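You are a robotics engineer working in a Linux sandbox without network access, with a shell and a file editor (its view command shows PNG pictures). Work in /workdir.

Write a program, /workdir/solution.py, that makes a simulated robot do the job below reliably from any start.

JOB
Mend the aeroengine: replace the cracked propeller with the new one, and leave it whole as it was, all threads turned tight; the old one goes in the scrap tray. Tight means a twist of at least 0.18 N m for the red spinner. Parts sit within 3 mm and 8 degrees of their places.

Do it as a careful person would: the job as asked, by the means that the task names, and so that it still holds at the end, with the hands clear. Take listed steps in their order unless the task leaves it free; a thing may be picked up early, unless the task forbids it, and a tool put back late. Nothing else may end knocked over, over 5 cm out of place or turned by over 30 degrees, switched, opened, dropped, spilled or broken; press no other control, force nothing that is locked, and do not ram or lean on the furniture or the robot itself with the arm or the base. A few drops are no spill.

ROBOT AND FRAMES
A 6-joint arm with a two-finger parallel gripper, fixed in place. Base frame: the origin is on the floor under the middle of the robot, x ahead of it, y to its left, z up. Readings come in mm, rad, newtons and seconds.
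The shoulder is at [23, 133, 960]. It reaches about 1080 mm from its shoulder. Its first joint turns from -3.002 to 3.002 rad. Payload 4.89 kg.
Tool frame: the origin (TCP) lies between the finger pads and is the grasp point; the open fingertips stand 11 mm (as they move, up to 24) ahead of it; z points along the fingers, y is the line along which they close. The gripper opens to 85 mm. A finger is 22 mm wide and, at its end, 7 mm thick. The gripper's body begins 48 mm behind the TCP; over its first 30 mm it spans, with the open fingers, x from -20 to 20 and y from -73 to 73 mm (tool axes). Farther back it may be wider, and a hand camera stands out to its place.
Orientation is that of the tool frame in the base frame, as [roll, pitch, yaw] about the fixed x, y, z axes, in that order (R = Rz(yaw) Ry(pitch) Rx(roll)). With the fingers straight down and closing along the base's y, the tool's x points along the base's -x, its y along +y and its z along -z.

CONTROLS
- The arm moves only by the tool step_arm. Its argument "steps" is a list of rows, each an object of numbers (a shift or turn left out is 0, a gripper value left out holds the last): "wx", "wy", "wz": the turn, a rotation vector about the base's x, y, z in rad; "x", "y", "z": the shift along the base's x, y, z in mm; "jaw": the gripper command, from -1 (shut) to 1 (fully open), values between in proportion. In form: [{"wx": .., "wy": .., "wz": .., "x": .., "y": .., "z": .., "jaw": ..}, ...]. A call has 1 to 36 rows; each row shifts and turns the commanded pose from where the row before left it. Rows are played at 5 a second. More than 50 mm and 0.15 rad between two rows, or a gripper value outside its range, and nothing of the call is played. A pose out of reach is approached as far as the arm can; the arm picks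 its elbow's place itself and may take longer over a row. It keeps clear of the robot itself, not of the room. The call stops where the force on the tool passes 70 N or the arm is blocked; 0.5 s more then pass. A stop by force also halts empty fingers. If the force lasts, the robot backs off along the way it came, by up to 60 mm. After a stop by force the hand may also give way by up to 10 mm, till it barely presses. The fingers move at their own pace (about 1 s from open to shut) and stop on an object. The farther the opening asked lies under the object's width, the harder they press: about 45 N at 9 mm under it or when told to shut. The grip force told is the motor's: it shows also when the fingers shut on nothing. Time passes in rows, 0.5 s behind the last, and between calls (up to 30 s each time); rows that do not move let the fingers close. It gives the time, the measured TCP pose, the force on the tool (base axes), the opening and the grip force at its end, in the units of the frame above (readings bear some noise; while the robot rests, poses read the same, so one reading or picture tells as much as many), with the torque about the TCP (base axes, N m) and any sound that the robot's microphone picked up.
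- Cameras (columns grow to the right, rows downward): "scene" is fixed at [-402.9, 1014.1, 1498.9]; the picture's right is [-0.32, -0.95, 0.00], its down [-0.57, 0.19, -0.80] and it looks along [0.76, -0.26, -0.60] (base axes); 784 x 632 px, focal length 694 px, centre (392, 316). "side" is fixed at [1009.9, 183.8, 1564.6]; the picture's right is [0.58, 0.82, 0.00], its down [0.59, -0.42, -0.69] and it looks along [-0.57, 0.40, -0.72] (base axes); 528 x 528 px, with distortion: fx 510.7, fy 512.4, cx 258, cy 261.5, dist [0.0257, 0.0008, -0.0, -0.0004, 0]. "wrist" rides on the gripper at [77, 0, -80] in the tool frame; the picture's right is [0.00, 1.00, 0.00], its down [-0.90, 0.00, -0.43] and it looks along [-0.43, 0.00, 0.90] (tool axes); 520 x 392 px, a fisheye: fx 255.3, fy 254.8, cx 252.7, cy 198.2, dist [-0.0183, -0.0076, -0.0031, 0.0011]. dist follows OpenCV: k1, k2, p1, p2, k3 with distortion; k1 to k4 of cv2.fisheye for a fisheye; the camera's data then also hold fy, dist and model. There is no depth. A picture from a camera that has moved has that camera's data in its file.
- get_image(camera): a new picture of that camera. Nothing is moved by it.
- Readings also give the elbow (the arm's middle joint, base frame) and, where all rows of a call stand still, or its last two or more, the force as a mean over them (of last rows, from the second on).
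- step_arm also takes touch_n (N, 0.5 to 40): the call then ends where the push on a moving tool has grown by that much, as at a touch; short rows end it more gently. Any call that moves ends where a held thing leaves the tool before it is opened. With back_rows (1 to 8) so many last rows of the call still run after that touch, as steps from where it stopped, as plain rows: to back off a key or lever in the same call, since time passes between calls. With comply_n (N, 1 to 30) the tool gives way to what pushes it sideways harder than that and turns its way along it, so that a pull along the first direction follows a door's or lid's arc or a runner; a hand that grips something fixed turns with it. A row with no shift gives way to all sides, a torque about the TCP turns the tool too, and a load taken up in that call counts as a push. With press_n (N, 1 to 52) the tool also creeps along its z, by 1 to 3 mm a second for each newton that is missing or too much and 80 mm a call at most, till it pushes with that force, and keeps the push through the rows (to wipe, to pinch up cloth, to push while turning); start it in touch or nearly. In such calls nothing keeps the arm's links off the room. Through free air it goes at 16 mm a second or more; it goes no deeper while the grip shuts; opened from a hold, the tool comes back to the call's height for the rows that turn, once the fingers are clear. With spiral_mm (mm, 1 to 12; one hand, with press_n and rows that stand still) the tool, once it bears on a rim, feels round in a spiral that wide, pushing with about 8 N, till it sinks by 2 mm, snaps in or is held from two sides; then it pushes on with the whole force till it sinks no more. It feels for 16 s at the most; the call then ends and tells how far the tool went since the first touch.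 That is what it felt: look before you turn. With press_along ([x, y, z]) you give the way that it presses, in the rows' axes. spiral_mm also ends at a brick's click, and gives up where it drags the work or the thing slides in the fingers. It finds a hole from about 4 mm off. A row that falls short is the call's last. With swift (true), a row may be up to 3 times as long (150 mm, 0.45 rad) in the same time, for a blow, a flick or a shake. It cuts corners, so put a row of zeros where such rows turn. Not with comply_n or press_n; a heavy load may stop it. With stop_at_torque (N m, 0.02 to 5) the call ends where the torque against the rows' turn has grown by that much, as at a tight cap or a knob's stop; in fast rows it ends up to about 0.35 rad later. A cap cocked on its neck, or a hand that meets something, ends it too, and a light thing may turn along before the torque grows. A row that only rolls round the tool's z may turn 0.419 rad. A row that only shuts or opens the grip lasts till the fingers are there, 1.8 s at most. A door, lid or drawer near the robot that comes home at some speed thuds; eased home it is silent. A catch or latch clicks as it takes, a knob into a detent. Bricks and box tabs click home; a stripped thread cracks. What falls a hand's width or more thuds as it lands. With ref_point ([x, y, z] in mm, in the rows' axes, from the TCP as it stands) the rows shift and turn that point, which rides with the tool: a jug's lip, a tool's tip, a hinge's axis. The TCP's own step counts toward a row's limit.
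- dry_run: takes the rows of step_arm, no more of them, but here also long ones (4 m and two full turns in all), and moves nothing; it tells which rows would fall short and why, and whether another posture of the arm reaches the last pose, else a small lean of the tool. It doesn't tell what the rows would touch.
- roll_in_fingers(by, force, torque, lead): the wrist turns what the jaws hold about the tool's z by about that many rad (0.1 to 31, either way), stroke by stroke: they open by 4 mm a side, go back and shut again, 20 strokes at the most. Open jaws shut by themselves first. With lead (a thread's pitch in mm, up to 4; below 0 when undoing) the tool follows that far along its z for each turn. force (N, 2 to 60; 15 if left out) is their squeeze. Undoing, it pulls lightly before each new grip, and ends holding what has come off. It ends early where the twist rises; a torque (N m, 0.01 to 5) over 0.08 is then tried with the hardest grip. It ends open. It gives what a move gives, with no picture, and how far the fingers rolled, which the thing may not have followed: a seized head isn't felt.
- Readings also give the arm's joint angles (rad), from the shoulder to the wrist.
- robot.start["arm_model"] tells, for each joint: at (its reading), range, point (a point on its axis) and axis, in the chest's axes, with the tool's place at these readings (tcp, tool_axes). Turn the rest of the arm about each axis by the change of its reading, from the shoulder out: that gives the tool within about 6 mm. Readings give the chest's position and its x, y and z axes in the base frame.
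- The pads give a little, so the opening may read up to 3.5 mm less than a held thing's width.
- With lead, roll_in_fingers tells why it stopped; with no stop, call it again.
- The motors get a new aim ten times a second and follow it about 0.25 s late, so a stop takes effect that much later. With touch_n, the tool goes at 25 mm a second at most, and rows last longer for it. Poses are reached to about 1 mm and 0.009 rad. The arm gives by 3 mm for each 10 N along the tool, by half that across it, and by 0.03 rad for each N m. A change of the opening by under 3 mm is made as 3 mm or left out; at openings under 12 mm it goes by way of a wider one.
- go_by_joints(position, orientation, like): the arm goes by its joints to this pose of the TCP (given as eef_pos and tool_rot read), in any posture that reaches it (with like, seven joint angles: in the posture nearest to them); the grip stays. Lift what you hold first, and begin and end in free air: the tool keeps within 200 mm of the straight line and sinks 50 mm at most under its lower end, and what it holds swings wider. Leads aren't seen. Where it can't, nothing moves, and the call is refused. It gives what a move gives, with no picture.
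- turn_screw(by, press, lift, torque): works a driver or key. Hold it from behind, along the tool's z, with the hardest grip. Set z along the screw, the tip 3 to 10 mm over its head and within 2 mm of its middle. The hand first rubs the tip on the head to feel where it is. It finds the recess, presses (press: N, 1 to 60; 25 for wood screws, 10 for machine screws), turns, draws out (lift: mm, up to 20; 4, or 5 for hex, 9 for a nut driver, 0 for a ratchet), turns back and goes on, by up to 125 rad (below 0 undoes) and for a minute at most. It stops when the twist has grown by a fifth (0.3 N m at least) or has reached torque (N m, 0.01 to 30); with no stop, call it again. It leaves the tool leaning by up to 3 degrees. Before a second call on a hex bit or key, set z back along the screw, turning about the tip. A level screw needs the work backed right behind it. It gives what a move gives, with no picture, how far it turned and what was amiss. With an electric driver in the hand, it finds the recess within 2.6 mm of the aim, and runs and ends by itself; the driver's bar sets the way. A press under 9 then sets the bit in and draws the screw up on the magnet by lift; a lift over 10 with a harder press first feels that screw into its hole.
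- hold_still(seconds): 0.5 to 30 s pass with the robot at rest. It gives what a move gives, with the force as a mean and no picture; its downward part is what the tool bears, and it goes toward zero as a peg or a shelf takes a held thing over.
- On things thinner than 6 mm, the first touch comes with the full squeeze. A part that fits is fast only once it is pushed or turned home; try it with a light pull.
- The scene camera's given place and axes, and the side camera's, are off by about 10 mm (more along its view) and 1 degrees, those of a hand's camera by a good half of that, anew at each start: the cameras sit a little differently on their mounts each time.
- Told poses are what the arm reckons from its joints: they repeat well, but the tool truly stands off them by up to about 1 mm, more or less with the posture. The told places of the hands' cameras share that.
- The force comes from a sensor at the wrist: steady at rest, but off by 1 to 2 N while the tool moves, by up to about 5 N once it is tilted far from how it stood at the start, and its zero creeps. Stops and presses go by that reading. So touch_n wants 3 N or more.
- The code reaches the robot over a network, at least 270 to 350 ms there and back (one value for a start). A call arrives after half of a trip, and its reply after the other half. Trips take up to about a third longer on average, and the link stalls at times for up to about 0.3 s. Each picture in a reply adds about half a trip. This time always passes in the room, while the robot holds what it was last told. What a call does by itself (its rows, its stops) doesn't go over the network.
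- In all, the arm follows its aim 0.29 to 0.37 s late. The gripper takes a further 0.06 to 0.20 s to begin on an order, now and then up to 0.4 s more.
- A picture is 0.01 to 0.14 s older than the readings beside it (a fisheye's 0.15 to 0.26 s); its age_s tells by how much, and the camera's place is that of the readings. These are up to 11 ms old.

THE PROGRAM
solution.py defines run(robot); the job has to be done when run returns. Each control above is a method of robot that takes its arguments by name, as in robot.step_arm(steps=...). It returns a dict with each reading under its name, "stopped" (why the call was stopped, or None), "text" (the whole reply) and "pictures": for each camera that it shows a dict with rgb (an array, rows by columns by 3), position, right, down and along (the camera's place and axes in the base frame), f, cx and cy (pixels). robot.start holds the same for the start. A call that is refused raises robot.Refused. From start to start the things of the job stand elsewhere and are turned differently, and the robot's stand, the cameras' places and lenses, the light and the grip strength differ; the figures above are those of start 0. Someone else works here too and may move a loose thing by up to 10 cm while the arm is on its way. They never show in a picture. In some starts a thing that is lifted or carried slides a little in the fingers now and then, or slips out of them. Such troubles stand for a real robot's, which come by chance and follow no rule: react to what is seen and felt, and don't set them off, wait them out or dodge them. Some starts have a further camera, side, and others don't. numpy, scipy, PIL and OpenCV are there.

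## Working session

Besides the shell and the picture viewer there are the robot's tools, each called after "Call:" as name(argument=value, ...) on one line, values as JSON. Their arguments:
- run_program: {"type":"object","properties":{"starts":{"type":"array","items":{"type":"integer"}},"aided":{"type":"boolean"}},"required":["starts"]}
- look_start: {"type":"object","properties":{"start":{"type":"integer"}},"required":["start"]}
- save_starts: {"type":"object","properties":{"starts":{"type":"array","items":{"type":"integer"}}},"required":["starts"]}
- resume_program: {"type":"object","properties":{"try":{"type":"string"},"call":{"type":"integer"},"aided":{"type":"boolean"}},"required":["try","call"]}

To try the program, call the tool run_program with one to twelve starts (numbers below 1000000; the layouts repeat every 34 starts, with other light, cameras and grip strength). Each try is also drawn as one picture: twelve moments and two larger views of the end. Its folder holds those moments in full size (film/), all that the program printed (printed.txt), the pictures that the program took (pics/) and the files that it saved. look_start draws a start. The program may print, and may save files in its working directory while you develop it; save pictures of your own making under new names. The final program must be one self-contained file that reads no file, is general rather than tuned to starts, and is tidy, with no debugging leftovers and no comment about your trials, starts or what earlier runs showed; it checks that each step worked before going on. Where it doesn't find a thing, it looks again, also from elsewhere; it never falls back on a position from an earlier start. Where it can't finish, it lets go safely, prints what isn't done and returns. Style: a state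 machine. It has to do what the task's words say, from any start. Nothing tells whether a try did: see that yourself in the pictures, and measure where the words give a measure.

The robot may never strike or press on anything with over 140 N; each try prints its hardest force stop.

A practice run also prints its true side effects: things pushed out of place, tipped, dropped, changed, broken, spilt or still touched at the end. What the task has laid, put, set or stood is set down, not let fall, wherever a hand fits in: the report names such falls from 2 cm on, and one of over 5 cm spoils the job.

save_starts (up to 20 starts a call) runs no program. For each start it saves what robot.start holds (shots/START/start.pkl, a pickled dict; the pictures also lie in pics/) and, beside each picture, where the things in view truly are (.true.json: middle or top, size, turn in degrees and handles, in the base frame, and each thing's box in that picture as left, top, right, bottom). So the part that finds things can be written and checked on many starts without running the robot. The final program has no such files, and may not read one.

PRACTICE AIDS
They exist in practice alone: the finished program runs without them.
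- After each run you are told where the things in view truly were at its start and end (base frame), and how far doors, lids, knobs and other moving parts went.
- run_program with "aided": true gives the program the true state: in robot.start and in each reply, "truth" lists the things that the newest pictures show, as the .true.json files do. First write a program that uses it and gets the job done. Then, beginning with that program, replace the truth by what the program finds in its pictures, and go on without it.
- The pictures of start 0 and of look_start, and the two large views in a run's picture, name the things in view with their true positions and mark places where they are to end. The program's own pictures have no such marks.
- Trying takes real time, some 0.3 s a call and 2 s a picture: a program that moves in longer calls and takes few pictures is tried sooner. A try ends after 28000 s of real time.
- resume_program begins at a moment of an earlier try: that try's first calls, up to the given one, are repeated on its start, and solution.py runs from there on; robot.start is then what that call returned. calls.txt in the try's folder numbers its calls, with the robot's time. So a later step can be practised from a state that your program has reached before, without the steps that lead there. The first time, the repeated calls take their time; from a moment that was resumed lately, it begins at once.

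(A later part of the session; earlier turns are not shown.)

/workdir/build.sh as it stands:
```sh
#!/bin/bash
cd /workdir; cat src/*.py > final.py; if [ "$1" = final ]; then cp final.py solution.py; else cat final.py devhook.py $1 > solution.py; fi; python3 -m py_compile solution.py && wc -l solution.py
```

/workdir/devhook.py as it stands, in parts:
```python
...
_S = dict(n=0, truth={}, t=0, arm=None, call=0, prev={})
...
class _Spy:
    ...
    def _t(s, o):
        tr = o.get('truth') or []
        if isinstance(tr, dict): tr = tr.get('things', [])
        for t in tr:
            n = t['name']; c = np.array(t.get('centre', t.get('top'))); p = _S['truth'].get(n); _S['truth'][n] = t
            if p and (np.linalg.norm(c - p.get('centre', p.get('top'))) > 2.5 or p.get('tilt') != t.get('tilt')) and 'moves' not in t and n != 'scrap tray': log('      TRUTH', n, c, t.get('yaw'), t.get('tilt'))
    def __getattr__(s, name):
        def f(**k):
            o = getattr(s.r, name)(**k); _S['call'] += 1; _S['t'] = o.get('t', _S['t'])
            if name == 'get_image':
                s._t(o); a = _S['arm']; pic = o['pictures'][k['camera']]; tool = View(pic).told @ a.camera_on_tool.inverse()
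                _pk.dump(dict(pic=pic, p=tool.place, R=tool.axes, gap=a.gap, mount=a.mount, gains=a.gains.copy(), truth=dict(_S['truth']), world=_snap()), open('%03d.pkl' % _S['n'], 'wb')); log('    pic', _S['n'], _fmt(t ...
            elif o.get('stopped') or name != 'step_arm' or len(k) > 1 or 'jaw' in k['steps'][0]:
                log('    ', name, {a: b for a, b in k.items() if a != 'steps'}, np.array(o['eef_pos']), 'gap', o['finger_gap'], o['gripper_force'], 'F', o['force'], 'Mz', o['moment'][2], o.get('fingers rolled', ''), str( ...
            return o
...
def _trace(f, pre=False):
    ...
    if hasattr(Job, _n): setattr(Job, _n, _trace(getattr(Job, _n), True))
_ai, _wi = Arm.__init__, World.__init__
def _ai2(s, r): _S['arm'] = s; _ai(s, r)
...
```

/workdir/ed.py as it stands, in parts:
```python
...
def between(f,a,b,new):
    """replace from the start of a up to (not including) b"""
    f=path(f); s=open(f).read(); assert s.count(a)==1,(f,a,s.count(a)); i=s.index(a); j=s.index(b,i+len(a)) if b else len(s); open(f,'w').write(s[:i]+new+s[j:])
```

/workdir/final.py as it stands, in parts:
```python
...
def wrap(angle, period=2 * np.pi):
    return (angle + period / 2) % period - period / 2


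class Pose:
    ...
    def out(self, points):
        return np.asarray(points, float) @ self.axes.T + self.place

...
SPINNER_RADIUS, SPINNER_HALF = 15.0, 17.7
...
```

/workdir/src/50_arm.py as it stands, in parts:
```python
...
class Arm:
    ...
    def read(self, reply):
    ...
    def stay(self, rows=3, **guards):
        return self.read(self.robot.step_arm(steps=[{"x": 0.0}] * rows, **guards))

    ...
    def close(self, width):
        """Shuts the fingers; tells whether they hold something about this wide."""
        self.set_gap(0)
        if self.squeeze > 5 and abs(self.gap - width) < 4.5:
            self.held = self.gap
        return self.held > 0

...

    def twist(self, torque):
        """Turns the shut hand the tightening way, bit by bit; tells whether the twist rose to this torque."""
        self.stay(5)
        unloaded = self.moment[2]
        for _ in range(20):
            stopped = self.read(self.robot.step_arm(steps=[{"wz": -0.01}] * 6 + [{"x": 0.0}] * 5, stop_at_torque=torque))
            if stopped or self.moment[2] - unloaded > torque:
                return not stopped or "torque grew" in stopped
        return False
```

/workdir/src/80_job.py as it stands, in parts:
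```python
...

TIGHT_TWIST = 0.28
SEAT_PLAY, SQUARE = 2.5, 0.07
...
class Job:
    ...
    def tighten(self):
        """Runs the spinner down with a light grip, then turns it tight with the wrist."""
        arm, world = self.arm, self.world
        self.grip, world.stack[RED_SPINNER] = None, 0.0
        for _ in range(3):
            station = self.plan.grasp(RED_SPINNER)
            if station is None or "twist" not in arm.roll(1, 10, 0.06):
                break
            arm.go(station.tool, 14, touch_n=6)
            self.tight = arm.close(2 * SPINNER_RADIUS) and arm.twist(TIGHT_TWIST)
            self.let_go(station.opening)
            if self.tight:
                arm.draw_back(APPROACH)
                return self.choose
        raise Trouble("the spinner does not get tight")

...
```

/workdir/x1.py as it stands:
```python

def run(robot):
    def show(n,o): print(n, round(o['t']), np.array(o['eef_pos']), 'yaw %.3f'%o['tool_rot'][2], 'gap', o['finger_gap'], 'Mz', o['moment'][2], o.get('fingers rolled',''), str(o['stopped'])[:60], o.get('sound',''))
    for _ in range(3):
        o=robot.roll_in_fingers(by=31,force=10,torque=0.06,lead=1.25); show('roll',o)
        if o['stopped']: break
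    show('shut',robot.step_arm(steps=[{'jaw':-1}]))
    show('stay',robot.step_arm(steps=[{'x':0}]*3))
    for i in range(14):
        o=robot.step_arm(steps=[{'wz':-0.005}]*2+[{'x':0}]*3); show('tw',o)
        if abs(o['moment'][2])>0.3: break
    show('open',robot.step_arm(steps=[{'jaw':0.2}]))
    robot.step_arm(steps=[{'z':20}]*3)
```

```bash
cd /workdir && grep -h "roll_in_fingers" runs/025_*/log.txt | sed 's/  */ /g' | cut -c1-260; head -c 1500 runs/025_start76/calls.txt; grep -n "roll_in" runs/025_start76/calls.txt | cut -c1-300
```

```text
 130 #32 roll_in_fingers {'by': -31, 'force': 30, 'torque': 0.4, 'lead': -1.25} [479.5 575.9 930.2] gap 44.3 0.1 F [0.3, 0.3, -0.4] Mz -0.01 -15.184 
 192 #33 roll_in_fingers {'by': -31, 'force': 30, 'torque': 0.4, 'lead': -1.25} [478.9 575.7 938. ] gap 29.5 31.8 F [0.6, 0.0, -0.3] Mz -0.02 -12.566 it has come off its thread and is still held
 518 #165 roll_in_fingers {'by': 31, 'force': 10, 'torque': 0.06, 'lead': 1.25} [478.9 576. 929.8] gap 44.6 0.0 F [-0.1, 0.2, 0.2] Mz -0.01 18.326 
 567 #166 roll_in_fingers {'by': 31, 'force': 10, 'torque': 0.06, 'lead': 1.25} [478.5 575.9 929.4] gap 44.6 0.0 F [0.7, 0.7, 0.2] Mz 0.01 6.301 the twist at the wrist rose to the torque asked for
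 187 #60 roll_in_fingers {'by': -31, 'force': 30, 'torque': 0.4, 'lead': -1.25} [574.4 700.7 931.2] gap 44.7 0.1 F [0.4, 0.7, 0.1] Mz 0.01 -15.184 
 252 #61 roll_in_fingers {'by': -31, 'force': 30, 'torque': 0.4, 'lead': -1.25} [573.4 700.7 937.7] gap 29.9 39.1 F [-0.1, 0.0, -0.4] Mz 0.0 -12.566 it has come off its thread and is still held
 574 #202 roll_in_fingers {'by': 31, 'force': 10, 'torque': 0.06, 'lead': 1.25} [573.4 700.7 929.1] gap 43.5 0.0 F [-0.2, -0.1, 0.6] Mz 0.02 18.326 
 619 #203 roll_in_fingers {'by': 31, 'force': 10, 'torque': 0.06, 'lead': 1.25} [573.5 700.7 927.8] gap 42.3 0.1 F [0.1, 0.4, 0.1] Mz 0.01 6.667 the twist at the wrist rose to the torque asked for
 130 #30 roll_in_fingers {'by': -31, 'force': 30, 'torque': 0.4, 'lead': -1.25} [577.6 694.7 931.2] gap 44.4 0.0 F [0.0, 0.9, -0.6] Mz -0.01 -15.359 
 193 #31 roll_in_fingers {'by': -31, 'force': 30, 'torque': 0.4, 'lead': -1.25} [577.6 695.4 939.6] gap 29.7 36.0 F [0.2, 0.4, -0.8] Mz -0.02 -12.566 it has come off its thread and is still held
 498 #164 roll_in_fingers {'by': 31, 'force': 10, 'torque': 0.06, 'lead': 1.25} [578.1 695. 928.6] gap 44.0 0.1 F [0.4, 0.1, -1.3] Mz -0.02 15.01 
 558 #165 roll_in_fingers {'by': 31, 'force': 10, 'torque': 0.06, 'lead': 1.25} [577.7 694.7 928.1] gap 44.0 0.1 F [0.6, 0.3, -0.8] Mz 0.0 9.774 the twist at the wrist rose to the torque asked for
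 136 #33 roll_in_fingers {'by': -31, 'force': 30, 'torque': 0.4, 'lead': -1.25} [679.3 402.4 929.5] gap 44.9 0.1 F [-0.2, 0.1, 0.4] Mz 0.02 -15.01 
 201 #34 roll_in_fingers {'by': -31, 'force': 30, 'torque': 0.4, 'lead': -1.25} [679.5 402.6 937.2] gap 30.0 28.9 F [-0.3, 0.0, 0.0] Mz 0.01 -12.566 it has come off its thread and is still held
 579 #201 roll_in_fingers {'by': 31, 'force': 10, 'torque': 0.06, 'lead': 1.25} [679.3 402.6 930.3] gap 44.9 0.1 F [0.0, 0.8, 0.7] Mz 0.01 12.671 the twist at the wrist rose to the torque asked for
 716 #228 roll_in_fingers {'by': 31, 'force': 10, 'torque': 0.06, 'lead': 1.25} [679.5 402.3 926.5] gap 44.9 0.0 F [-0.4, -0.1, 0.2] Mz 0.01 11.013 the twist at the wrist rose to the torque asked for
 137 #35 roll_in_fingers {'by': -31, 'force': 30, 'torque': 0.4, 'lead': -1.25} [630.4 602.9 930. ] gap 44.5 0.0 F [0.9, 0.9, 0.6] Mz 0.01 -15.184 
 203 #36 roll_in_fingers {'by': -31, 'force': 30, 'torque': 0.4, 'lead': -1.25} [630.4 603.2 937.5] gap 29.6 38.8 F [0.7, 0.6, -0.8] Mz 0.0 -12.566 it has come off its thread and is still held
 530 #167 roll_in_fingers {'by': 31, 'force': 10, 'torque': 0.06, 'lead': 1.25} [630.2 603.2 929.8] gap 42.4 0.1 F [0.4, -0.2, -0.4] Mz 0.01 18.326 
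 577 #168 roll_in_fingers {'by': 31, 'force': 10, 'torque': 0.06, 'lead': 1.25} [630.5 603.4 929.5] gap 42.4 0.0 F [0.4, -0.1, -0.8] Mz -0.03 6.301 the twist at the wrist rose to the torque asked for
 132 #33 roll_in_fingers {'by': -31, 'force': 30, 'torque': 0.4, 'lead': -1.25} [670.6 454.8 931.5] gap 43.7 0.1 F [-0.7, 0.1, 0.3] Mz 0.02 -15.184 
 196 #34 roll_in_fingers {'by': -31, 'force': 30, 'torque': 0.4, 'lead': -1.25} [670.4 454.5 939.9] gap 29.7 45.0 F [-0.4, 0.4, -0.9] Mz -0.02 -12.566 it has come off its thread and is still held
 464 #167 roll_in_fingers {'by': 31, 'force': 10, 'torque': 0.06, 'lead': 1.25} [669.7 454.5 932.6] gap 44.5 0.0 F [-0.2, 0.3, 0.7] Mz 0.02 0.244 the twist at the wrist rose to the torque asked for
 605 #194 roll_in_fingers {'by': 31, 'force': 10, 'torque': 0.06, 'lead': 1.25} [670.3 454. 925.7] gap 44.8 0.0 F [-0.8, 0.4, -0.2] Mz 0.02 17.104 
 652 #195 roll_in_fingers {'by': 31, 'force': 10, 'torque': 0.06, 'lead': 1.25} [670.1 453.9 924.6] gap 44.8 0.1 F [-0.2, 0.2, 0.0] Mz 0.03 6.301 the twist at the wrist rose to the torque asked for
 201 #65 roll_in_fingers {'by': -31, 'force': 30, 'torque': 0.4, 'lead': -1.25} [521.7 533.1 930.7] gap 44.3 0.1 F [0.1, -0.8, -0.2] Mz 0.0 -15.359 
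 266 #66 roll_in_fingers {'by': -31, 'force': 30, 'torque': 0.4, 'lead': -1.25} [521.6 533.3 938.4] gap 29.6 36.6 F [-0.2, -0.6, 0.1] Mz -0.01 -12.566 it has come off its thread and is still held
 615 #210 roll_in_fingers {'by': 31, 'force': 10, 'torque': 0.06, 'lead': 1.25} [521.6 534.1 928.1] gap 44.1 0.0 F [0.0, -0.5, 0.7] Mz 0.0 18.5 
 663 #211 roll_in_fingers {'by': 31, 'force': 10, 'torque': 0.06, 'lead': 1.25} [521.4 533.9 927.8] gap 44.1 0.1 F [-0.3, -0.4, 0.1] Mz 0.0 6.301 the twist at the wrist rose to the torque asked for
 130 #32 roll_in_fingers {'by': -31, 'force': 30, 'torque': 0.4, 'lead': -1.25} [601.8 541.9 930.6] gap 44.5 0.1 F [-0.4, 0.1, 0.2] Mz 0.0 -15.184 
 192 #33 roll_in_fingers {'by': -31, 'force': 30, 'torque': 0.4, 'lead': -1.25} [601.1 542.2 938.8] gap 29.4 38.0 F [0.1, 0.3, -0.1] Mz -0.01 -12.566 it has come off its thread and is still held
 496 #159 roll_in_fingers {'by': 31, 'force': 10, 'torque': 0.06, 'lead': 1.25} [601.3 542.4 926.7] gap 44.8 0.0 F [0.0, -0.1, 0.9] Mz -0.01 18.326 
 542 #160 roll_in_fingers {'by': 31, 'force': 10, 'torque': 0.06, 'lead': 1.25} [601.2 542.7 925.8] gap 44.5 0.0 F [0.0, -0.9, 0.6] Mz -0.01 6.685 the twist at the wrist rose to the torque asked for
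 128 #33 roll_in_fingers {'by': -31, 'force': 30, 'torque': 0.4, 'lead': -1.25} [556.7 692.4 931.2] gap 44.5 0.1 F [0.1, -0.2, 0.4] Mz 0.0 -15.359 
 189 #34 roll_in_fingers {'by': -31, 'force': 30, 'torque': 0.4, 'lead': -1.25} [557.3 692.9 938.7] gap 29.6 31.9 F [-0.1, 0.0, -0.4] Mz -0.01 -12.566 it has come off its thread and is still held
 497 #170 roll_in_fingers {'by': 31, 'force': 10, 'torque': 0.06, 'lead': 1.25} [556.2 692.8 929. ] gap 44.5 0.0 F [-0.4, 0.3, 0.3] Mz 0.01 18.151 
 544 #171 roll_in_fingers {'by': 31, 'force': 10, 'torque': 0.06, 'lead': 1.25} [556.3 693.1 928.9] gap 44.5 0.1 F [0.0, -0.2, 0.0] Mz 0.0 6.318 the twist at the wrist rose to the torque asked for
 228 #77 roll_in_fingers {'by': -31, 'force': 30, 'torque': 0.4, 'lead': -1.25} [440.5 658.1 930.8] gap 44.1 0.0 F [0.0, -0.7, 0.5] Mz 0.0 -15.184 
 291 #78 roll_in_fingers {'by': -31, 'force': 30, 'torque': 0.4, 'lead': -1.25} [439.9 657.9 938.4] gap 29.6 31.7 F [-0.8, -1.1, -1.7] Mz -0.02 -12.566 it has come off its thread and is still held
 624 #216 roll_in_fingers {'by': 31, 'force': 10, 'torque': 0.06, 'lead': 1.25} [440.3 658.1 929.4] gap 44.1 0.1 F [0.2, -1.0, 0.2] Mz 0.01 18.5 
 670 #217 roll_in_fingers {'by': 31, 'force': 10, 'torque': 0.06, 'lead': 1.25} [440.1 658.3 929. ] gap 43.5 0.0 F [-0.6, -1.9, 0.2] Mz 0.01 6.301 the twist at the wrist rose to the torque asked for
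 172 #54 roll_in_fingers {'by': -31, 'force': 30, 'torque': 0.4, 'lead': -1.25} [509.1 692.8 930.6] gap 44.1 0.2 F [0.5, -0.1, -0.8] Mz -0.01 -15.359 
 235 #55 roll_in_fingers {'by': -31, 'force': 30, 'torque': 0.4, 'lead': -1.25} [509. 692.9 938.6] gap 29.6 35.4 F [0.3, -0.6, -1.1] Mz -0.01 -12.566 it has come off its thread and is still held
 568 #196 roll_in_fingers {'by': 31, 'force': 10, 'torque': 0.06, 'lead': 1.25} [509.4 693.1 929.7] gap 44.1 0.0 F [0.2, -0.2, -0.2] Mz -0.01 18.326 
 613 #197 roll_in_fingers {'by': 31, 'force': 10, 'torque': 0.06, 'lead': 1.25} [509.6 693.2 928.9] gap 43.7 0.1 F [0.0, -0.2, -0.4] Mz -0.02 6.65 the twist at the wrist rose to the torque asked for
 130 #31 roll_in_fingers {'by': -31, 'force': 30, 'torque': 0.4, 'lead': -1.25} [565. 660.9 930.4] gap 44.5 0.1 F [0.3, 1.1, -0.5] Mz 0.0 -15.184 
 192 #32 roll_in_fingers {'by': -31, 'force': 30, 'torque': 0.4, 'lead': -1.25} [564.8 660.9 938.4] gap 29.7 30.0 F [-0.3, 0.5, 0.2] Mz 0.0 -12.566 it has come off its thread and is still held
 512 #164 roll_in_fingers {'by': 31, 'force': 10, 'torque': 0.06, 'lead': 1.25} [565. 660.5 930.4] gap 44.0 0.1 F [-0.8, 0.4, 0.5] Mz -0.01 13.439 
 584 #165 roll_in_fingers {'by': 31, 'force': 10, 'torque': 0.06, 'lead': 1.25} [565. 660.6 928.7] gap 44.0 0.0 F [-0.3, 0.7, 0.3] Mz 0.0 11.537 the twist at the wrist rose to the torque asked for
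1 6.7 s step_arm
2 7.1 s get_image
3 9.7 s step_arm
4 10.0 s get_image
5 13.9 s step_arm
6 14.3 s get_image
7 18.1 s step_arm
8 18.5 s get_image
9 24.3 s step_arm
10 24.7 s get_image
11 28.3 s step_arm
12 28.6 s get_image
13 30.4 s step_arm
14 32.6 s step_arm
15 33.8 s step_arm
16 38.9 s step_arm
17 40.5 s step_arm
18 42.9 s step_arm
19 44.1 s step_arm
20 44.6 s get_image
21 46.7 s step_arm
22 47.9 s step_arm
23 49.5 s step_arm
24 49.8 s get_image
25 53.0 s step_arm
26 54.2 s step_arm
27 56.8 s step_arm
28 57.1 s get_image
29 59.0 s step_arm
30 60.4 s step_arm
31 61.8 s step_arm
32 65.2 s step_arm
33 67.0 s step_arm
34 68.2 s step_arm
35 71.4 s step_arm
36 73.6 s step_arm
37 75.6 s step_arm
38 76.8 s step_arm
39 79.0 s step_arm
40 82.0 s step_arm
41 82.3 s get_image
42 84.3 s step_arm
43 85.5 s step_arm
44 87.3 s step_arm
45 87.7 s get_image
46 90.3 s step_arm
47 91.5 s step_arm
48 93.2 s step_arm
49 93.5 s get_image
50 95.2 s step_arm
51 96.6 s step_arm
52 98.0 s step_arm
53 101.4 s step_arm
54 172.3 s roll_in_fingers
55 234.9 s roll_in_fingers
56 236.1 s step_arm
57 237.3 s step_arm
58 240.9 s step_arm
59 241.2 s get_image
60 244.5 s step_arm
61 244.9 s get_image
62 247.1 s step_arm
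63 248.5 s step_arm
64 249.8 s step_arm
65 252.8 s step_arm
66 255.3 s step_arm
67 256.9 s step_arm
68 258.1 s step_arm
69 261.5 s step_arm
70 261.9 s get_image
71 264.0 s step_arm
72 265.2 s step_arm
73 266.9 s step_arm
74 271.7 s step_arm
75 273.1 s step_arm
76 273.5 s get_image
77 275.2 s ste54:54 172.3 s roll_in_fingers
55:55 234.9 s roll_in_fingers
196:196 567.7 s roll_in_fingers
197:197 613.1 s roll_in_fingers
```

```bash
cd /workdir && grep -l "roll_in" e*.py x*.py lib0.py exp.py 2>/dev/null; grep -n "roll_in" e*.py x1.py lib0.py exp.py | cut -c1-220; ls runs | head -30; for d in runs/00[1-9]_*; do echo $d; grep -i -h "twist\|rolled\|torque" $d/printed.txt | cut -c1-260 | head -8; done
```

```text
exp.py
x1.py
exp.py
exp.py:42:        o=a.upd(robot.roll_in_fingers(by=-31,force=30,lead=-1.25,torque=0.4)); print(o['stopped'],o['fingers rolled'],a.p)
exp.py:73:        o=a.upd(robot.roll_in_fingers(by=31,force=20,lead=1.25,torque=0.27)); print(o['stopped'],o['fingers rolled'],a.p)
x1.py:5:        o=robot.roll_in_fingers(by=31,force=10,torque=0.06,lead=1.25); show('roll',o)
exp.py:42:        o=a.upd(robot.roll_in_fingers(by=-31,force=30,lead=-1.25,torque=0.4)); print(o['stopped'],o['fingers rolled'],a.p)
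exp.py:73:        o=a.upd(robot.roll_in_fingers(by=31,force=20,lead=1.25,torque=0.27)); print(o['stopped'],o['fingers rolled'],a.p)
003_start0
004_start0
005_start0
006_start0
007_start0
008_start0
009_start11
009_start15
009_start19
009_start2
009_start22
009_start26
009_start28
009_start30
009_start31
009_start32
009_start4
009_start8
010_start1
010_start17
010_start21
010_start24
010_start3
010_start33
010_start5
010_start7
011_start1
011_start17
011_start21
011_start3
runs/003_start0
roll | t: 46.4 ; eef_pos: [577.9, 693.8, 916.0] ; tool_rot: [3.138, 0.0, -1.998] ; force: [0.0, 0.3, 0.0] ; mean force: [0.22, 0.08, 0.11] ; moment: [-0.05, 0.02, 0.0] ; finger_gap: 49.5 ; gripper_force: 0.1 ; joint angles: [0.773, 1.03, 0.0, 0.595, 1.623, 1.5
{'stopped': 'the twist at the wrist rose to the torque asked for', 't': 46.4, 'eef_pos': [577.9, 693.8, 916.0], 'tool_rot': [3.138, 0.0, -1.998], 'force': [0.0, 0.3, 0.0], 'mean force': [0.22, 0.08, 0.11], 'moment': [-0.05, 0.02, 0.0], 'finger_gap': 49.5, 'gri
roll | t: 61.5 ; eef_pos: [577.9, 693.9, 916.1] ; tool_rot: [3.138, 0.0, -1.754] ; force: [0.2, -0.2, -0.1] ; mean force: [0.29, -0.14, -0.25] ; moment: [0.02, 0.04, 0.02] ; finger_gap: 48.3 ; gripper_force: 0.0 ; joint angles: [0.773, 1.031, 0.0, 0.592, 1.62,
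{'stopped': 'the twist at the wrist rose to the torque asked for', 't': 61.5, 'eef_pos': [577.9, 693.9, 916.1], 'tool_rot': [3.138, 0.0, -1.754], 'force': [0.2, -0.2, -0.1], 'mean force': [0.29, -0.14, -0.25], 'moment': [0.02, 0.04, 0.02], 'finger_gap': 48.3, 
roll | t: 134.4 ; eef_pos: [577.9, 694.3, 918.6] ; tool_rot: [3.128, -0.009, -2.328] ; force: [0.1, 0.2, 0.6] ; mean force: [0.09, 0.23, 0.64] ; moment: [-0.04, 0.03, -0.01] ; finger_gap: 48.3 ; gripper_force: 0.1 ; joint angles: [0.771, 1.037, 0.0, 0.574, 1.6
{'stopped': None, 't': 134.4, 'eef_pos': [577.9, 694.3, 918.6], 'tool_rot': [3.128, -0.009, -2.328], 'force': [0.1, 0.2, 0.6], 'mean force': [0.09, 0.23, 0.64], 'moment': [-0.04, 0.03, -0.01], 'finger_gap': 48.3, 'gripper_force': 0.1, 'joint angles': [0.771, 1
runs/004_start0
roll | t: 112.0 ; p: [577.8, 694.9, 927.1] ; r: [-3.136, -0.003, -1.878] ; force: [0.3, 0.4, 0.0] ; mean force: [0.52, 0.48, 0.17] ; moment: [-0.05, 0.06, 0.0] ; gap: 43.5 ; gf: 0.0 ; fingers rolled: -6.283 ; strokes: 4
roll | t: 151.7 ; p: [577.6, 694.3, 929.1] ; r: [-3.124, -0.011, -1.88] ; force: [0.3, 0.4, -0.3] ; mean force: [0.18, 0.5, -0.5] ; moment: [-0.06, 0.05, -0.01] ; gap: 43.2 ; gf: 0.0 ; fingers rolled: -6.283 ; strokes: 4
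roll | t: 193.7 ; p: [577.5, 694.4, 930.6] ; r: [-3.126, 0.0, -1.876] ; force: [0.5, 0.5, -0.2] ; mean force: [0.64, 0.29, -0.17] ; moment: [-0.08, 0.08, 0.0] ; gap: 42.3 ; gf: 0.0 ; fingers rolled: -6.283 ; strokes: 4
roll | t: 232.1 ; p: [577.3, 694.7, 937.8] ; r: [-3.126, -0.003, -1.881] ; force: [0.8, 0.3, -0.6] ; moment: [-0.06, 0.13, 0.0] ; gap: 28.8 ; gf: 44.5 ; fingers rolled: -6.283 ; strokes: 4 ; stopped: it has come off its thread and is still held
runs/005_start0
runs/006_start0
roll | t: 507.6 ; p: [577.4, 693.1, 930.1] ; r: [3.138, 0.003, -2.353] ; force: [0.5, 1.3, 0.5] ; mean force: [0.41, 1.13, 0.77] ; moment: [-0.2, 0.08, 0.01] ; gap: 42.0 ; gf: 0.1 ; fingers rolled: 6.283 ; strokes: 4
roll | t: 538.8 ; p: [577.8, 693.4, 929.6] ; r: [3.138, 0.007, -2.346] ; force: [0.7, 0.3, 0.6] ; mean force: [0.73, 0.48, 0.32] ; moment: [-0.06, 0.12, 0.0] ; gap: 42.3 ; gf: 0.0 ; fingers rolled: 6.283 ; strokes: 4
roll | t: 570.0 ; p: [577.8, 693.3, 928.8] ; r: [3.135, 0.012, -2.344] ; force: [1.2, 0.1, 0.2] ; mean force: [0.95, 0.25, 0.29] ; moment: [0.0, 0.19, 0.0] ; gap: 42.3 ; gf: 0.1 ; fingers rolled: 6.283 ; strokes: 4
roll | t: 602.5 ; p: [576.9, 693.3, 928.7] ; r: [3.129, 0.009, -2.346] ; force: [0.6, 0.6, 0.7] ; mean force: [0.57, 0.51, 0.62] ; moment: [-0.09, 0.11, -0.01] ; gap: 42.3 ; gf: 0.1 ; fingers rolled: 6.283 ; strokes: 4
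roll | t: 616.4 ; p: [576.8, 693.4, 929.1] ; r: [3.131, 0.01, -2.576] ; force: [0.2, 0.7, 0.6] ; mean force: [0.26, 0.67, 0.76] ; moment: [-0.1, 0.04, 0.0] ; gap: 42.3 ; gf: 0.0 ; fingers rolled: 0.157 ; strokes: 2 ; stopped: the twist at the wrist rose to the
runs/007_start0
runs/008_start0
runs/009_start11
runs/009_start15
runs/009_start19
runs/009_start2
runs/009_start22
runs/009_start26
runs/009_start28
runs/009_start30
runs/009_start31
runs/009_start32
runs/009_start4
runs/009_start8
```

```bash
cd /workdir && cat x1.py; cut -c1-420 runs/007_start0/printed.txt | head -30;  cut -c1-420 runs/008_start0/printed.txt | head -30
```

```text
def run(robot):
    def show(n,o): print(n, round(o['t']), np.array(o['eef_pos']), 'yaw %.3f'%o['tool_rot'][2], 'gap', o['finger_gap'], 'Mz', o['moment'][2], o.get('fingers rolled',''), str(o['stopped'])[:60], o.get('sound',''))
    for _ in range(3):
        o=robot.roll_in_fingers(by=31,force=10,torque=0.06,lead=1.25); show('roll',o)
        if o['stopped']: break
    show('shut',robot.step_arm(steps=[{'jaw':-1}]))
    show('stay',robot.step_arm(steps=[{'x':0}]*3))
    for i in range(14):
        o=robot.step_arm(steps=[{'wz':-0.005}]*2+[{'x':0}]*3); show('tw',o)
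        if abs(o['moment'][2])>0.3: break
    show('open',robot.step_arm(steps=[{'jaw':0.2}]))
    robot.step_arm(steps=[{'z':20}]*3)
at 325.7 [578.5 693.7 940.8] [3.14, -0.005, 2.827] [0.8, 0.3, 0.3] None {}
 touch 328.5 [578.3 694.5 925.6] [3.14, -0.005, 2.827] [0.7, 0.4, 0.9] stopped in row 9: the force on the tool changed by as much as was asked; the commanded pose now lies on the row's line, as far along as the tool got {'stopped in row 9': "the force on the tool changed by as much as was asked; the commanded pose now lies on the row's line, as far along as the tool got"}
 spiral 333.4 [577.7 694.4 902.7] [-3.13, 0.003, 2.827] [0.7, 0.9, 0.7] stopped in row 3: it sank and bears again, or is held from two sides; the commanded pose is now the measured one {'the tool went since the first touch': [-0.6, -0.2, -22.8], 'stopped in row 3': 'it sank and bears again, or is held from two sides; the commanded pose is now the measured one'}
     T new propeller [578.0, 694.0, 884.0] 162.0 0 [877.0, 891.0]
     T model aeroengine [578.0, 695.0, 850.0] -18.0 0 [789.0, 911.0]
at 337.4 [579.9 694.5 940.8] [-3.138, 0.002, 2.827] [0.9, 0.3, 0.5] None {}
 touch 339.3 [579.6 694.3 936.6] [-3.138, 0.002, 2.827] [0.8, 0.7, 1.2] stopped in row 5: the force on the tool changed by as much as was asked; the commanded pose now lies on the row's line, as far along as the tool got {'stopped in row 5': "the force on the tool changed by as much as was asked; the commanded pose now lies on the row's line, as far along as the tool got"}
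 spiral 346.6 [578.3 694.3 925.6] [-3.138, -0.009, 2.828] [0.3, 0.7, 1.7] stopped in row 3: it sank and bears again, or is held from two sides; the commanded pose is now the measured one {'the tool went since the first touch': [-1.3, -0.1, -11.0], 'stopped in row 3': 'it sank and bears again, or is held from two sides; the commanded pose is now the measured one'}
 spiral 350.5 [577.8 694.2 902.5] [-3.133, 0.004, 2.826] [0.1, 0.3, 1.4] stopped in row 3: it sank and bears again, or is held from two sides; the commanded pose is now the measured one {'the tool went since the first touch': [-0.5, 0.0, -22.9], 'stopped in row 3': 'it sank and bears again, or is held from two sides; the commanded pose is now the measured one'}
     T new propeller [578.0, 694.0, 884.0] 162.0 0 [877.0, 891.0]
     T model aeroengine [578.0, 695.0, 850.0] -18.0 0 [789.0, 911.0]
at 354.6 [578.3 691.  941. ] [3.138, 0.0, 2.827] [0.4, 0.4, 0.3] None {}
 touch 356.3 [577.7 691.1 936.6] [3.138, 0.0, 2.827] [0.8, 0.5, 0.5] stopped in row 4: the force on the tool changed by as much as was asked; the commanded pose now lies on the row's line, as far along as the tool got {'stopped in row 4': "the force on the tool changed by as much as was asked; the commanded pose now lies on the row's line, as far along as the tool got"}
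 spiral 363.1 [577.8 694.3 902.7] [-3.135, 0.003, 2.827] [0.8, 0.9, 1.4] stopped in row 3: it sank and bears again, or is held from two sides; the commanded pose is now the measured one {'the tool went since the first touch': [0.1, 3.0, -33.8], 'stopped in row 3': 'it sank and bears again, or is held from two sides; the commanded pose is now the measured one'}
     T new propeller [578.0, 694.0, 884.0] 162.0 0 [877.0, 891.0]
     T model aeroengine [578.0, 695.0, 850.0] -18.0 0 [789.0, 911.0]
at 367.1 [575.1 695.8 940.7] [-3.136, 0.007, 2.826] [0.8, -0.2, 0.2] None {}
 touch 368.9 [575.  695.7 936.7] [-3.136, 0.005, 2.826] [0.7, 0.3, 1.5] stopped in row 5: the force on the tool changed by as much as was asked; the commanded pose now lies on the row's line, as far along as the tool got {'stopped in row 5': "the force on the tool changed by as much as was asked; the commanded pose now lies on the row's line, as far along as the tool got"}
 spiral 374.9 [578.  693.2 925.6] [3.14, -0.002, 2.826] [0.6, 0.5, 1.4] stopped in row 3: it sank and bears again, or is held from two sides; the commanded pose is now the measured one {'the tool went since the first touch': [3.2, -2.2, -10.9], 'stopped in row 3': 'it sank and bears again, or is held from two sides; the commanded pose is now the measured one'}
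 spiral 380.8 [577.4 694.6 902.9] [-3.135, 0.004, 2.826] [1.3, 0.7, 1.3] stopped in row 3: it sank and bears again, or is held from two sides; the commanded pose is now the measured one {'the tool went since the first touch': [-0.8, 1.3, -22.9], 'stopped in row 3': 'it sank and bears again, or is held from two sides; the commanded pose is now the measured one'}
     T new propeller [578.0, 694.0, 884.0] 162.0 0 [877.0, 891.0]
     T model aeroengine [578.0, 695.0, 850.0] -18.0 0 [789.0, 911.0]
at 384.7 [577.6 694.2 941.7] [3.136, 0.005, 2.978] [1.2, 0.1, 0.0] None {}
 touch 388.7 [577.9 694.  909.7] [3.136, 0.005, 2.976] [0.5, 0.5, 1.1] stopped in row 16: the force on the tool changed by as much as was asked; the commanded pose now lies on the row's line, as far along as the tool got {'stopped in row 16': "the force on the tool changed by as much as was asked; the commanded pose now lies on the row's line, as far along as the tool got"}
 spiral 396.0 [578.1 694.3 908.5] [-3.133, 0.007, 2.904] [-0.8, -1.1, 2.7] stopped in row 3: it sank and bears again, or is held from two sides; the commanded pose is now the measured one {'the tool went since the first touch': [0.5, 0.7, -1.1], 'stopped in row 3': 'it sank and bears again, or is held from two sides; the commanded pose is now the measured one'}
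 spiral 402.6 [577.4 693.9 903.1] [3.126, 0.002, 2.854] [0.6, 0.9, 1.6] stopped in row 3: it sank and bears again, or is held from two sides; the commanded pose is now the measured one {'the tool went since the first touch': [-0.6, -0.6, -5.4], 'stopped in row 3': 'it sank and bears again, or is held from two sides; the commanded pose is now the measured one'}
     T new propeller [578.0, 694.0, 884.0] 163.0 1 [877.0, 892.0]
     T model aeroengine [578.0, 695.0, 850.0] -18.0 0 [789.0, 911.0]
grip | t: 606.2 ; p: [577.1, 693.2, 925.9] ; r: [3.129, 0.009, -2.345] ; force: [0.8, 0.4, 1.5] ; mean force: [0.46, 0.51, 1.28] ; moment: [-0.07, 0.11, 0.0] ; gap: 29.1 ; gf: 45.0
0 -2.401 [-0.11, 0.13, 0.13] [0.9, 0.9, 0.9] None None
1 -2.454 [-0.07, 0.15, 0.15] [1.0, 0.5, 0.8] None None
2 -2.511 [-0.13, 0.1, 0.23] [1.0, 1.1, 1.3] None None
3 -2.574 [-0.14, 0.06, 0.24] [0.9, 0.6, 0.7] None None
4 -2.634 [-0.14, 0.25, 0.34] [-0.1, 2.0, 1.2] None None
     T red spinner [577.0, 694.0, 918.0] -38.0 0 [900.0, 935.0]
     T model aeroengine [578.0, 695.0, 850.0] -19.0 0 [789.0, 911.0]
5 -2.691 [0.02, 0.32, 0.18] [1.1, 2.0, 0.7] None None
6 -2.749 [0.0, 0.4, 0.16] [2.7, 2.8, 0.6] None None
7 -2.811 [-0.23, 0.14, 0.41] [1.3, 3.1, 0.4] None None
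8 -2.864 [-0.25, -0.08, 0.57] [0.7, 0.2, 0.7] None None
9 -2.925 [-0.12, 0.03, 0.51] [0.4, 1.4, 0.9] None None
     T red spinner [578.0, 693.0, 918.0] -53.0 0 [900.0, 935.0]
     T model aeroengine [578.0, 695.0, 850.0] -23.0 0 [789.0, 911.0]
10 -2.986 [-0.13, 0.14, 0.52] [0.6, 0.6, 1.4] None None
11 -3.047 [-0.24, 0.11, 0.57] [1.0, 0.3, 1.0] None None
12 -3.109 [-0.24, -0.04, 0.5] [0.5, 1.4, 0.9] None None
13 3.117 [-0.13, -0.03, 0.53] [0.4, 2.6, 0.9] None None
14 3.054 [-0.2, 0.16, 0.49] [0.6, 0.9, 1.1] None None
     T red spinner [578.0, 693.0, 918.0] -55.0 0 [900.0, 935.0]
     T model aeroengine [579.0, 695.0, 850.0] -24.0 0 [789.0, 911.0]
15 2.998 [-0.14, 0.08, 0.43] [0.1, 0.4, 1.0] None None
16 2.932 [-0.11, 0.01, 0.36] [1.0, 1.2, 0.7] None None
17 2.873 [-0.19, 0.03, 0.32] [-0.1, 0.8, 1.3] None None
18 2.812 [-0.09, 0.07, 0.26] [0.6, 1.3, 0.8] None None
19 2.747 [-0.09, 0.16, 0.16] [1.1, 1.2, 0.6] None None
     T red spinner [578.0, 693.0, 918.0] -56.0 0 [900.0, 935.0]
     T model aeroengine [579.0, 695.0, 850.0] -24.0 0 [789.0, 911.0]
20 2.683 [-0.2, 0.04, 0.15] [1.0, 0.9, 0.9] None None
```

```bash
cd /workdir && sed -n '/== tighten/,/== choose/p' runs/025_start69/log.txt | sed 's/  */ /g' | cut -c1-200; ls runs/025_start69/*.pkl | tail -3; ls runs/025_start64/*.pkl | tail -4; grep -n "pic" runs/025_start64/log.txt | tail -5;  grep -n "pic" runs/025_start69/log.txt | tail -5
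cat > x_a.py <<'E'
def main(robot):
    T = _S['truth']
    def tr():
        o = robot.r.get_image(camera='wrist'); robot._t(o); return '[S%s E%s]' % (T['red spinner']['yaw'], T['model aeroengine']['yaw'])
    o = robot.step_arm(steps=[{'x': 0.0}] * 3); y0 = o['tool_rot'][2]; out = ['%.2f gf%.0f' % (o['moment'][2], o['gripper_force']), tr()]
    for k in range(24):
        o = robot.step_arm(steps=[{'wz': -0.06}])
        out.append('%.1f:%.2f' % (np.degrees(wrap(o['tool_rot'][2] - y0)), o['moment'][2]) + (tr() if k % 3 == 2 else ''))
        if 'crack' in o['text']: out.append('CRACK')
    print(" ".join(out))
E
./build.sh "x_resume.py x_a.py"
```

```text
 515 #200 == tighten
 515 #200 grasp spinner -> S(P[679. 402.5 926.8][-180. 0. -149.7] o48) (0.0s)
 579 #201 roll_in_fingers {'by': 31, 'force': 10, 'torque': 0.06, 'lead': 1.25} [679.3 402.6 930.3] gap 44.9 0.1 F [0.0, 0.8, 0.7] Mz 0.01 12.671 the twist at the wrist rose to the torque asked for
 581 #202 step_arm {'touch_n': 6} [679.6 402.5 927.1] gap 44.9 0.1 F [-0.3, -0.1, 0.9] Mz 0.01 
 583 #203 step_arm {} [679.6 402.5 927.2] gap 30.0 28.8 F [-0.4, 0.1, 1.1] Mz 0.01 
 589 #206 step_arm {'stop_at_torque': 0.28} [679.6 402.5 927.2] gap 30.0 28.9 F [-0.3, 0.4, 3.0] Mz 0.03 
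 592 #207 step_arm {'stop_at_torque': 0.28} [679.6 402.5 927.2] gap 30.0 28.7 F [-0.4, 0.1, 3.1] Mz 0.04 
 596 #208 step_arm {'stop_at_torque': 0.28} [679.6 402.5 927.1] gap 30.0 28.3 F [-0.2, -0.2, 3.4] Mz 0.05 
 599 #209 step_arm {'stop_at_torque': 0.28} [679.6 402.5 927.1] gap 30.0 28.8 F [-0.1, 0.0, 0.3] Mz 0.05 
 602 #210 step_arm {'stop_at_torque': 0.28} [679.6 402.5 927.1] gap 30.0 28.1 F [-0.3, 0.1, 0.9] Mz 0.04 
 606 #211 step_arm {'stop_at_torque': 0.28} [679.6 402.4 927.1] gap 30.0 29.3 F [0.0, -0.2, 0.7] Mz 0.05 
 609 #212 step_arm {'stop_at_torque': 0.28} [679.6 402.4 927.1] gap 30.0 29.2 F [-0.9, -0.2, 0.5] Mz 0.03 
 612 #213 step_arm {'stop_at_torque': 0.28} [679.6 402.4 927.1] gap 30.0 28.7 F [-0.2, 0.0, 0.7] Mz 0.04 
 615 #214 step_arm {'stop_at_torque': 0.28} [679.6 402.4 927.1] gap 30.0 29.0 F [-0.3, 0.4, 0.9] Mz 0.05 
 618 #215 step_arm {'stop_at_torque': 0.28} [679.6 402.4 927.1] gap 30.0 28.6 F [-1.0, -0.1, 0.8] Mz 0.04 
 622 #216 step_arm {'stop_at_torque': 0.28} [679.6 402.4 927.1] gap 30.0 29.1 F [0.3, 0.1, 0.7] Mz 0.03 
 625 #217 step_arm {'stop_at_torque': 0.28} [679.6 402.4 927. ] gap 30.0 28.6 F [-0.4, 0.1, 0.6] Mz 0.04 
 628 #218 step_arm {'stop_at_torque': 0.28} [679.6 402.4 927. ] gap 30.0 29.4 F [-0.2, 0.3, 0.9] Mz 0.06 
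 632 #219 step_arm {'stop_at_torque': 0.28} [679.6 402.3 927. ] gap 30.0 29.0 F [-0.3, 0.2, 1.0] Mz 0.04 
 635 #220 step_arm {'stop_at_torque': 0.28} [679.6 402.3 927. ] gap 30.0 28.3 F [-0.1, 0.1, 0.8] Mz 0.04 
 638 #221 step_arm {'stop_at_torque': 0.28} [679.6 402.3 927. ] gap 30.0 29.4 F [0.3, -0.1, 0.1] Mz 0.04 
 641 #222 step_arm {'stop_at_torque': 0.28} [679.6 402.3 927. ] gap 30.0 29.6 F [0.1, -0.1, 0.5] Mz 0.03 
 644 #223 step_arm {'stop_at_torque': 0.28} [679.6 402.3 927. ] gap 30.0 28.7 F [0.2, -0.1, 0.5] Mz 0.04 
 648 #224 step_arm {'stop_at_torque': 0.28} [679.6 402.3 927. ] gap 30.0 29.0 F [0.1, 0.1, 0.6] Mz 0.04 
 651 #225 step_arm {'stop_at_torque': 0.28} [679.6 402.3 926.9] gap 30.0 28.7 F [0.0, -0.1, 0.7] Mz 0.03 
 653 #226 step_arm {} [679.6 402.3 926.9] gap 47.9 0.1 F [0.2, 0.4, 0.8] Mz 0.02 
 654 #227 grasp spinner -> S(P[679. 402.5 926.8][-180. 0. -167.7] o48) (0.0s)
 716 #228 roll_in_fingers {'by': 31, 'force': 10, 'torque': 0.06, 'lead': 1.25} [679.5 402.3 926.5] gap 44.9 0.0 F [-0.4, -0.1, 0.2] Mz 0.01 11.013 the twist at the wrist rose to the torque asked for
 718 #229 step_arm {'touch_n': 6} [679.4 402.4 926.6] gap 44.9 0.1 F [0.5, 0.4, 0.5] Mz 0.01 
 720 #230 step_arm {} [679.4 402.3 926.7] gap 29.7 28.3 F [-0.2, -0.1, 0.7] Mz 0.01 
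 726 #233 step_arm {'stop_at_torque': 0.28} [679.4 402.3 926.7] gap 29.7 29.0 F [0.2, 0.0, 0.2] Mz 0.06 
 730 #234 step_arm {'stop_at_torque': 0.28} [679.4 402.3 926.7] gap 29.7 28.9 F [-0.6, 0.3, 0.2] Mz 0.07 
 734 #235 step_arm {'stop_at_torque': 0.28} [679.4 402.3 926.7] gap 29.7 28.5 F [0.0, 0.3, 0.2] Mz 0.09 
 739 #236 step_arm {'stop_at_torque': 0.28} [679.4 402.3 926.7] gap 29.7 29.2 F [-1.0, 1.0, 0.6] Mz 0.11 
 743 #237 step_arm {'stop_at_torque': 0.28} [679.4 402.3 926.7] gap 29.7 29.3 F [-1.0, 0.1, 0.6] Mz 0.15 
 748 #238 step_arm {'stop_at_torque': 0.28} [679.4 402.4 926.7] gap 29.7 28.2 F [-0.7, -0.9, 1.0] Mz 0.15 
 752 #239 step_arm {'stop_at_torque': 0.28} [679.5 402.3 926.7] gap 29.0 29.2 F [0.5, 0.1, 0.7] Mz 0.34 
 754 #240 step_arm {} [679.5 402.3 926.8] gap 47.9 0.1 F [0.1, 0.9, 0.2] Mz 0.01 
 759 #242 step_arm {'touch_n': 7} [679.4 402.4 982.2] gap 47.9 0.0 F [-0.3, -0.2, 0.3] Mz 0.01 
 759 #242 == choose
runs/025_start69/034.pkl
runs/025_start69/035.pkl
runs/025_start69/036.pkl
runs/025_start64/027.pkl
runs/025_start64/028.pkl
runs/025_start64/029.pkl
runs/025_start64/030.pkl
195:  418 #148     pic 26 P[630.9 506.1 870.7][ 179.9    0.3 -148.5]
204:  432 #156     pic 27 P[629.7 507.3 870. ][ 179.6    0.1 -148.5]
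209:  438 #160     pic 28 P[478.2 575.4 952.3][-179.8   -0.1 -135.9]
241:  644 #191     pic 29 P[493.4 589.2 994. ][ 179.9    0.1 -136.8]
246:  661 #200     pic 30 P[722.6 397.1 994.7][-179.9   -0.3 -158.9]
233:  485 #184     pic 32 P[586.7 540.4 870.9][ 179.9    0.1 -150. ]
241:  500 #192     pic 33 P[586.5 541.6 870.7][ 179.8   -0.  -149.6]
246:  507 #196     pic 34 P[679.9 403.9 950.7][ 179.8   -0.1 -150.1]
295:  761 #244     pic 35 P[696.7 410.6 993.9][-179.9   -0.1 -157.5]
302:  778 #253     pic 36 P[837.1 304.9 994.6][ 179.9   -0.2 -167.6]
1679 solution.py
```

Call:
resume_program(try="025_start64", call=169, aided=true)

```text
start 64: the program ran to its end; ended at 607 s after 34 calls; force stops 0; side effects: re spinner is still touched; picture: runs/028_start64/film.png
truly, at the start (base frame, mm): model aeroengine middle [481.0, 576.0, 850.0], turned -82.0 degrees; new propeller middle [320.0, 692.0, 796.0], turned 27.0 degrees; hub plate middle [480.0, 576.0, 895.0], turned -82.0 degrees; red spinner middle [480.0, 576.0, 918.0], turned -82.0 degrees; cracked propeller middle [480.0, 576.0, 884.0], turned -82.0 degrees; scrap tray top [704.0, 392.0, 793.0], turned -45.0 degrees
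truly, at the end (base frame, mm): model aeroengine middle [481.0, 576.0, 850.0], turned -83.0 degrees; new propeller middle [479.0, 576.0, 884.0], turned 98.0 degrees; hub plate middle [479.0, 575.0, 895.0], turned -83.0 degrees; red spinner middle [479.0, 576.0, 918.0], turned 62.0 degrees; cracked propeller middle [705.0, 391.0, 800.0], turned -135.0 degrees; scrap tray top [704.0, 392.0, 793.0], turned -45.0 degrees; teal project board middle [548.0, 548.0, 784.0], turned -45.0 degrees; timer dial middle [573.0, 806.0, 828.0], turned to 0.0 degrees (shut 0.0, open 355.0); kitchen timer middle [573.0, 806.0, 797.0], turned -45.0 degrees; steel parts dish middle [672.0, 735.0, 801.0], turned -45.0 degrees; scrap tray middle [704.0, 392.0, 801.0], turned -45.0 degrees; pencil middle [760.0, 654.0, 784.0], turned 43.0 degrees; black computer mouse middle [530.0, 927.0, 801.0], turned -42.0 degrees; right mouse button middle [559.0, 934.0, 810.0], turned to -0.0 degrees (shut 0.0, open 2.0); left mouse button middle [533.0, 956.0, 810.0], turned to -0.0 degrees (shut 0.0, open 2.0)
truly, parts that move: timer dial turns from 0 (shut) to 355 (open) degrees: 0 at the start, 0 to 0 on the way, 0 at the end; right mouse button turns from 0 (shut) to 2 (open) degrees: -0 at the start, -0 to -0 on the way, -0 at the end; left mouse button turns from 0 (shut) to 2 (open) degrees: -0 at the start, -0 to -0 on the way, -0 at the end; tweezer leg turns from 0 (shut) to 6 (open) degrees: -0 at the start, -0 to -0 on the way, -0 at the end; scroll wheel turns from 0 (shut) to 360 (open) degrees: 0 at the start, 0 to 0 on the way, 0 at the end
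0.01 gf32 [S88.0 E-82.0] -3.2:0.13 -6.5:0.14 -10.0:0.14[S78.0 E-82.0] -13.2:0.20 -16.7:0.28 -20.0:0.32[S70.0 E-82.0] -23.5:0.25 -26.9:0.22 -30.5:0.21[S70.0 E-82.0] -34.1:0.21 -37.4:0.23 -40.6:0.28[S69.0 E-82.0] -44.0:0.40 -47.6:0.39 -50.7:0.44[S66.0 E-82.0] -54.3:0.46 -57.6:0.51 -61.0:0.49[S63.0 E-82.0] -64.6:0.44 -68.1:0.37 -71.6:0.30[S62.0 E-83.0] -75.2:0.25 -78.7:0.23 -82.1:0.16[S62.0 E-83.0]
```

```bash
cd /workdir && cat ed.py && python3 - <<'E'
from ed import *
between('50', '    def twist(self, torque):', None, '') if False else None
import re
s=open('src/50_arm.py').read()
i=s.index('    def twist(self, torque):')
s=s[:i]+'''    def twist(self, width, aim):
        """Grips hard and turns the tightening way, bit by bit; returns the twist that was borne at two rests."""
        self.stay(5)
        unloaded, twists = self.moment[2], [0.0, 0.0]
        for _ in range(30 if self.close(width) else 0):
            if twists[0] > aim or self.read(self.robot.step_arm(steps=[{"wz": -0.06}])):
                break
            twists = sorted(twists + [self.moment[2] - unloaded])[1:]
        return twists[0]


'''
open('src/50_arm.py','w').write(s)
s=open('src/80_job.py').read()
s=s.replace('TIGHT_TWIST = 0.28','TIGHT_TWIST, TWIST_AIM = 0.23, 0.3  # N m; 0.18 is asked for, and the readings are noisy')
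s=s.replace('self.tight = arm.close(2 * SPINNER_RADIUS) and arm.twist(TIGHT_TWIST)','self.tight = arm.twist(2 * SPINNER_RADIUS, TWIST_AIM) > TIGHT_TWIST')
open('src/80_job.py','w').write(s)
s=open('devhook.py').read()
s=s.replace("or 'jaw' in k['steps'][0]:","or 'jaw' in k['steps'][0] or list(k['steps'][0]) == ['wz']:")
s=s.replace("_ai, _wi =","Arm.twist = _trace(Arm.twist)\n_ai, _wi =")
open('devhook.py','w').write(s)
E
./build.sh
```

```text
import glob
def path(f): return glob.glob('/workdir/src/'+f+'*')[0]
def sub(f,a,b):
    f=path(f); s=open(f).read(); assert s.count(a)==1,(f,a,s.count(a)); open(f,'w').write(s.replace(a,b))
def between(f,a,b,new):
    """replace from the start of a up to (not including) b"""
    f=path(f); s=open(f).read(); assert s.count(a)==1,(f,a,s.count(a)); i=s.index(a); j=s.index(b,i+len(a)) if b else len(s); open(f,'w').write(s[:i]+new+s[j:])
1646 solution.py
```

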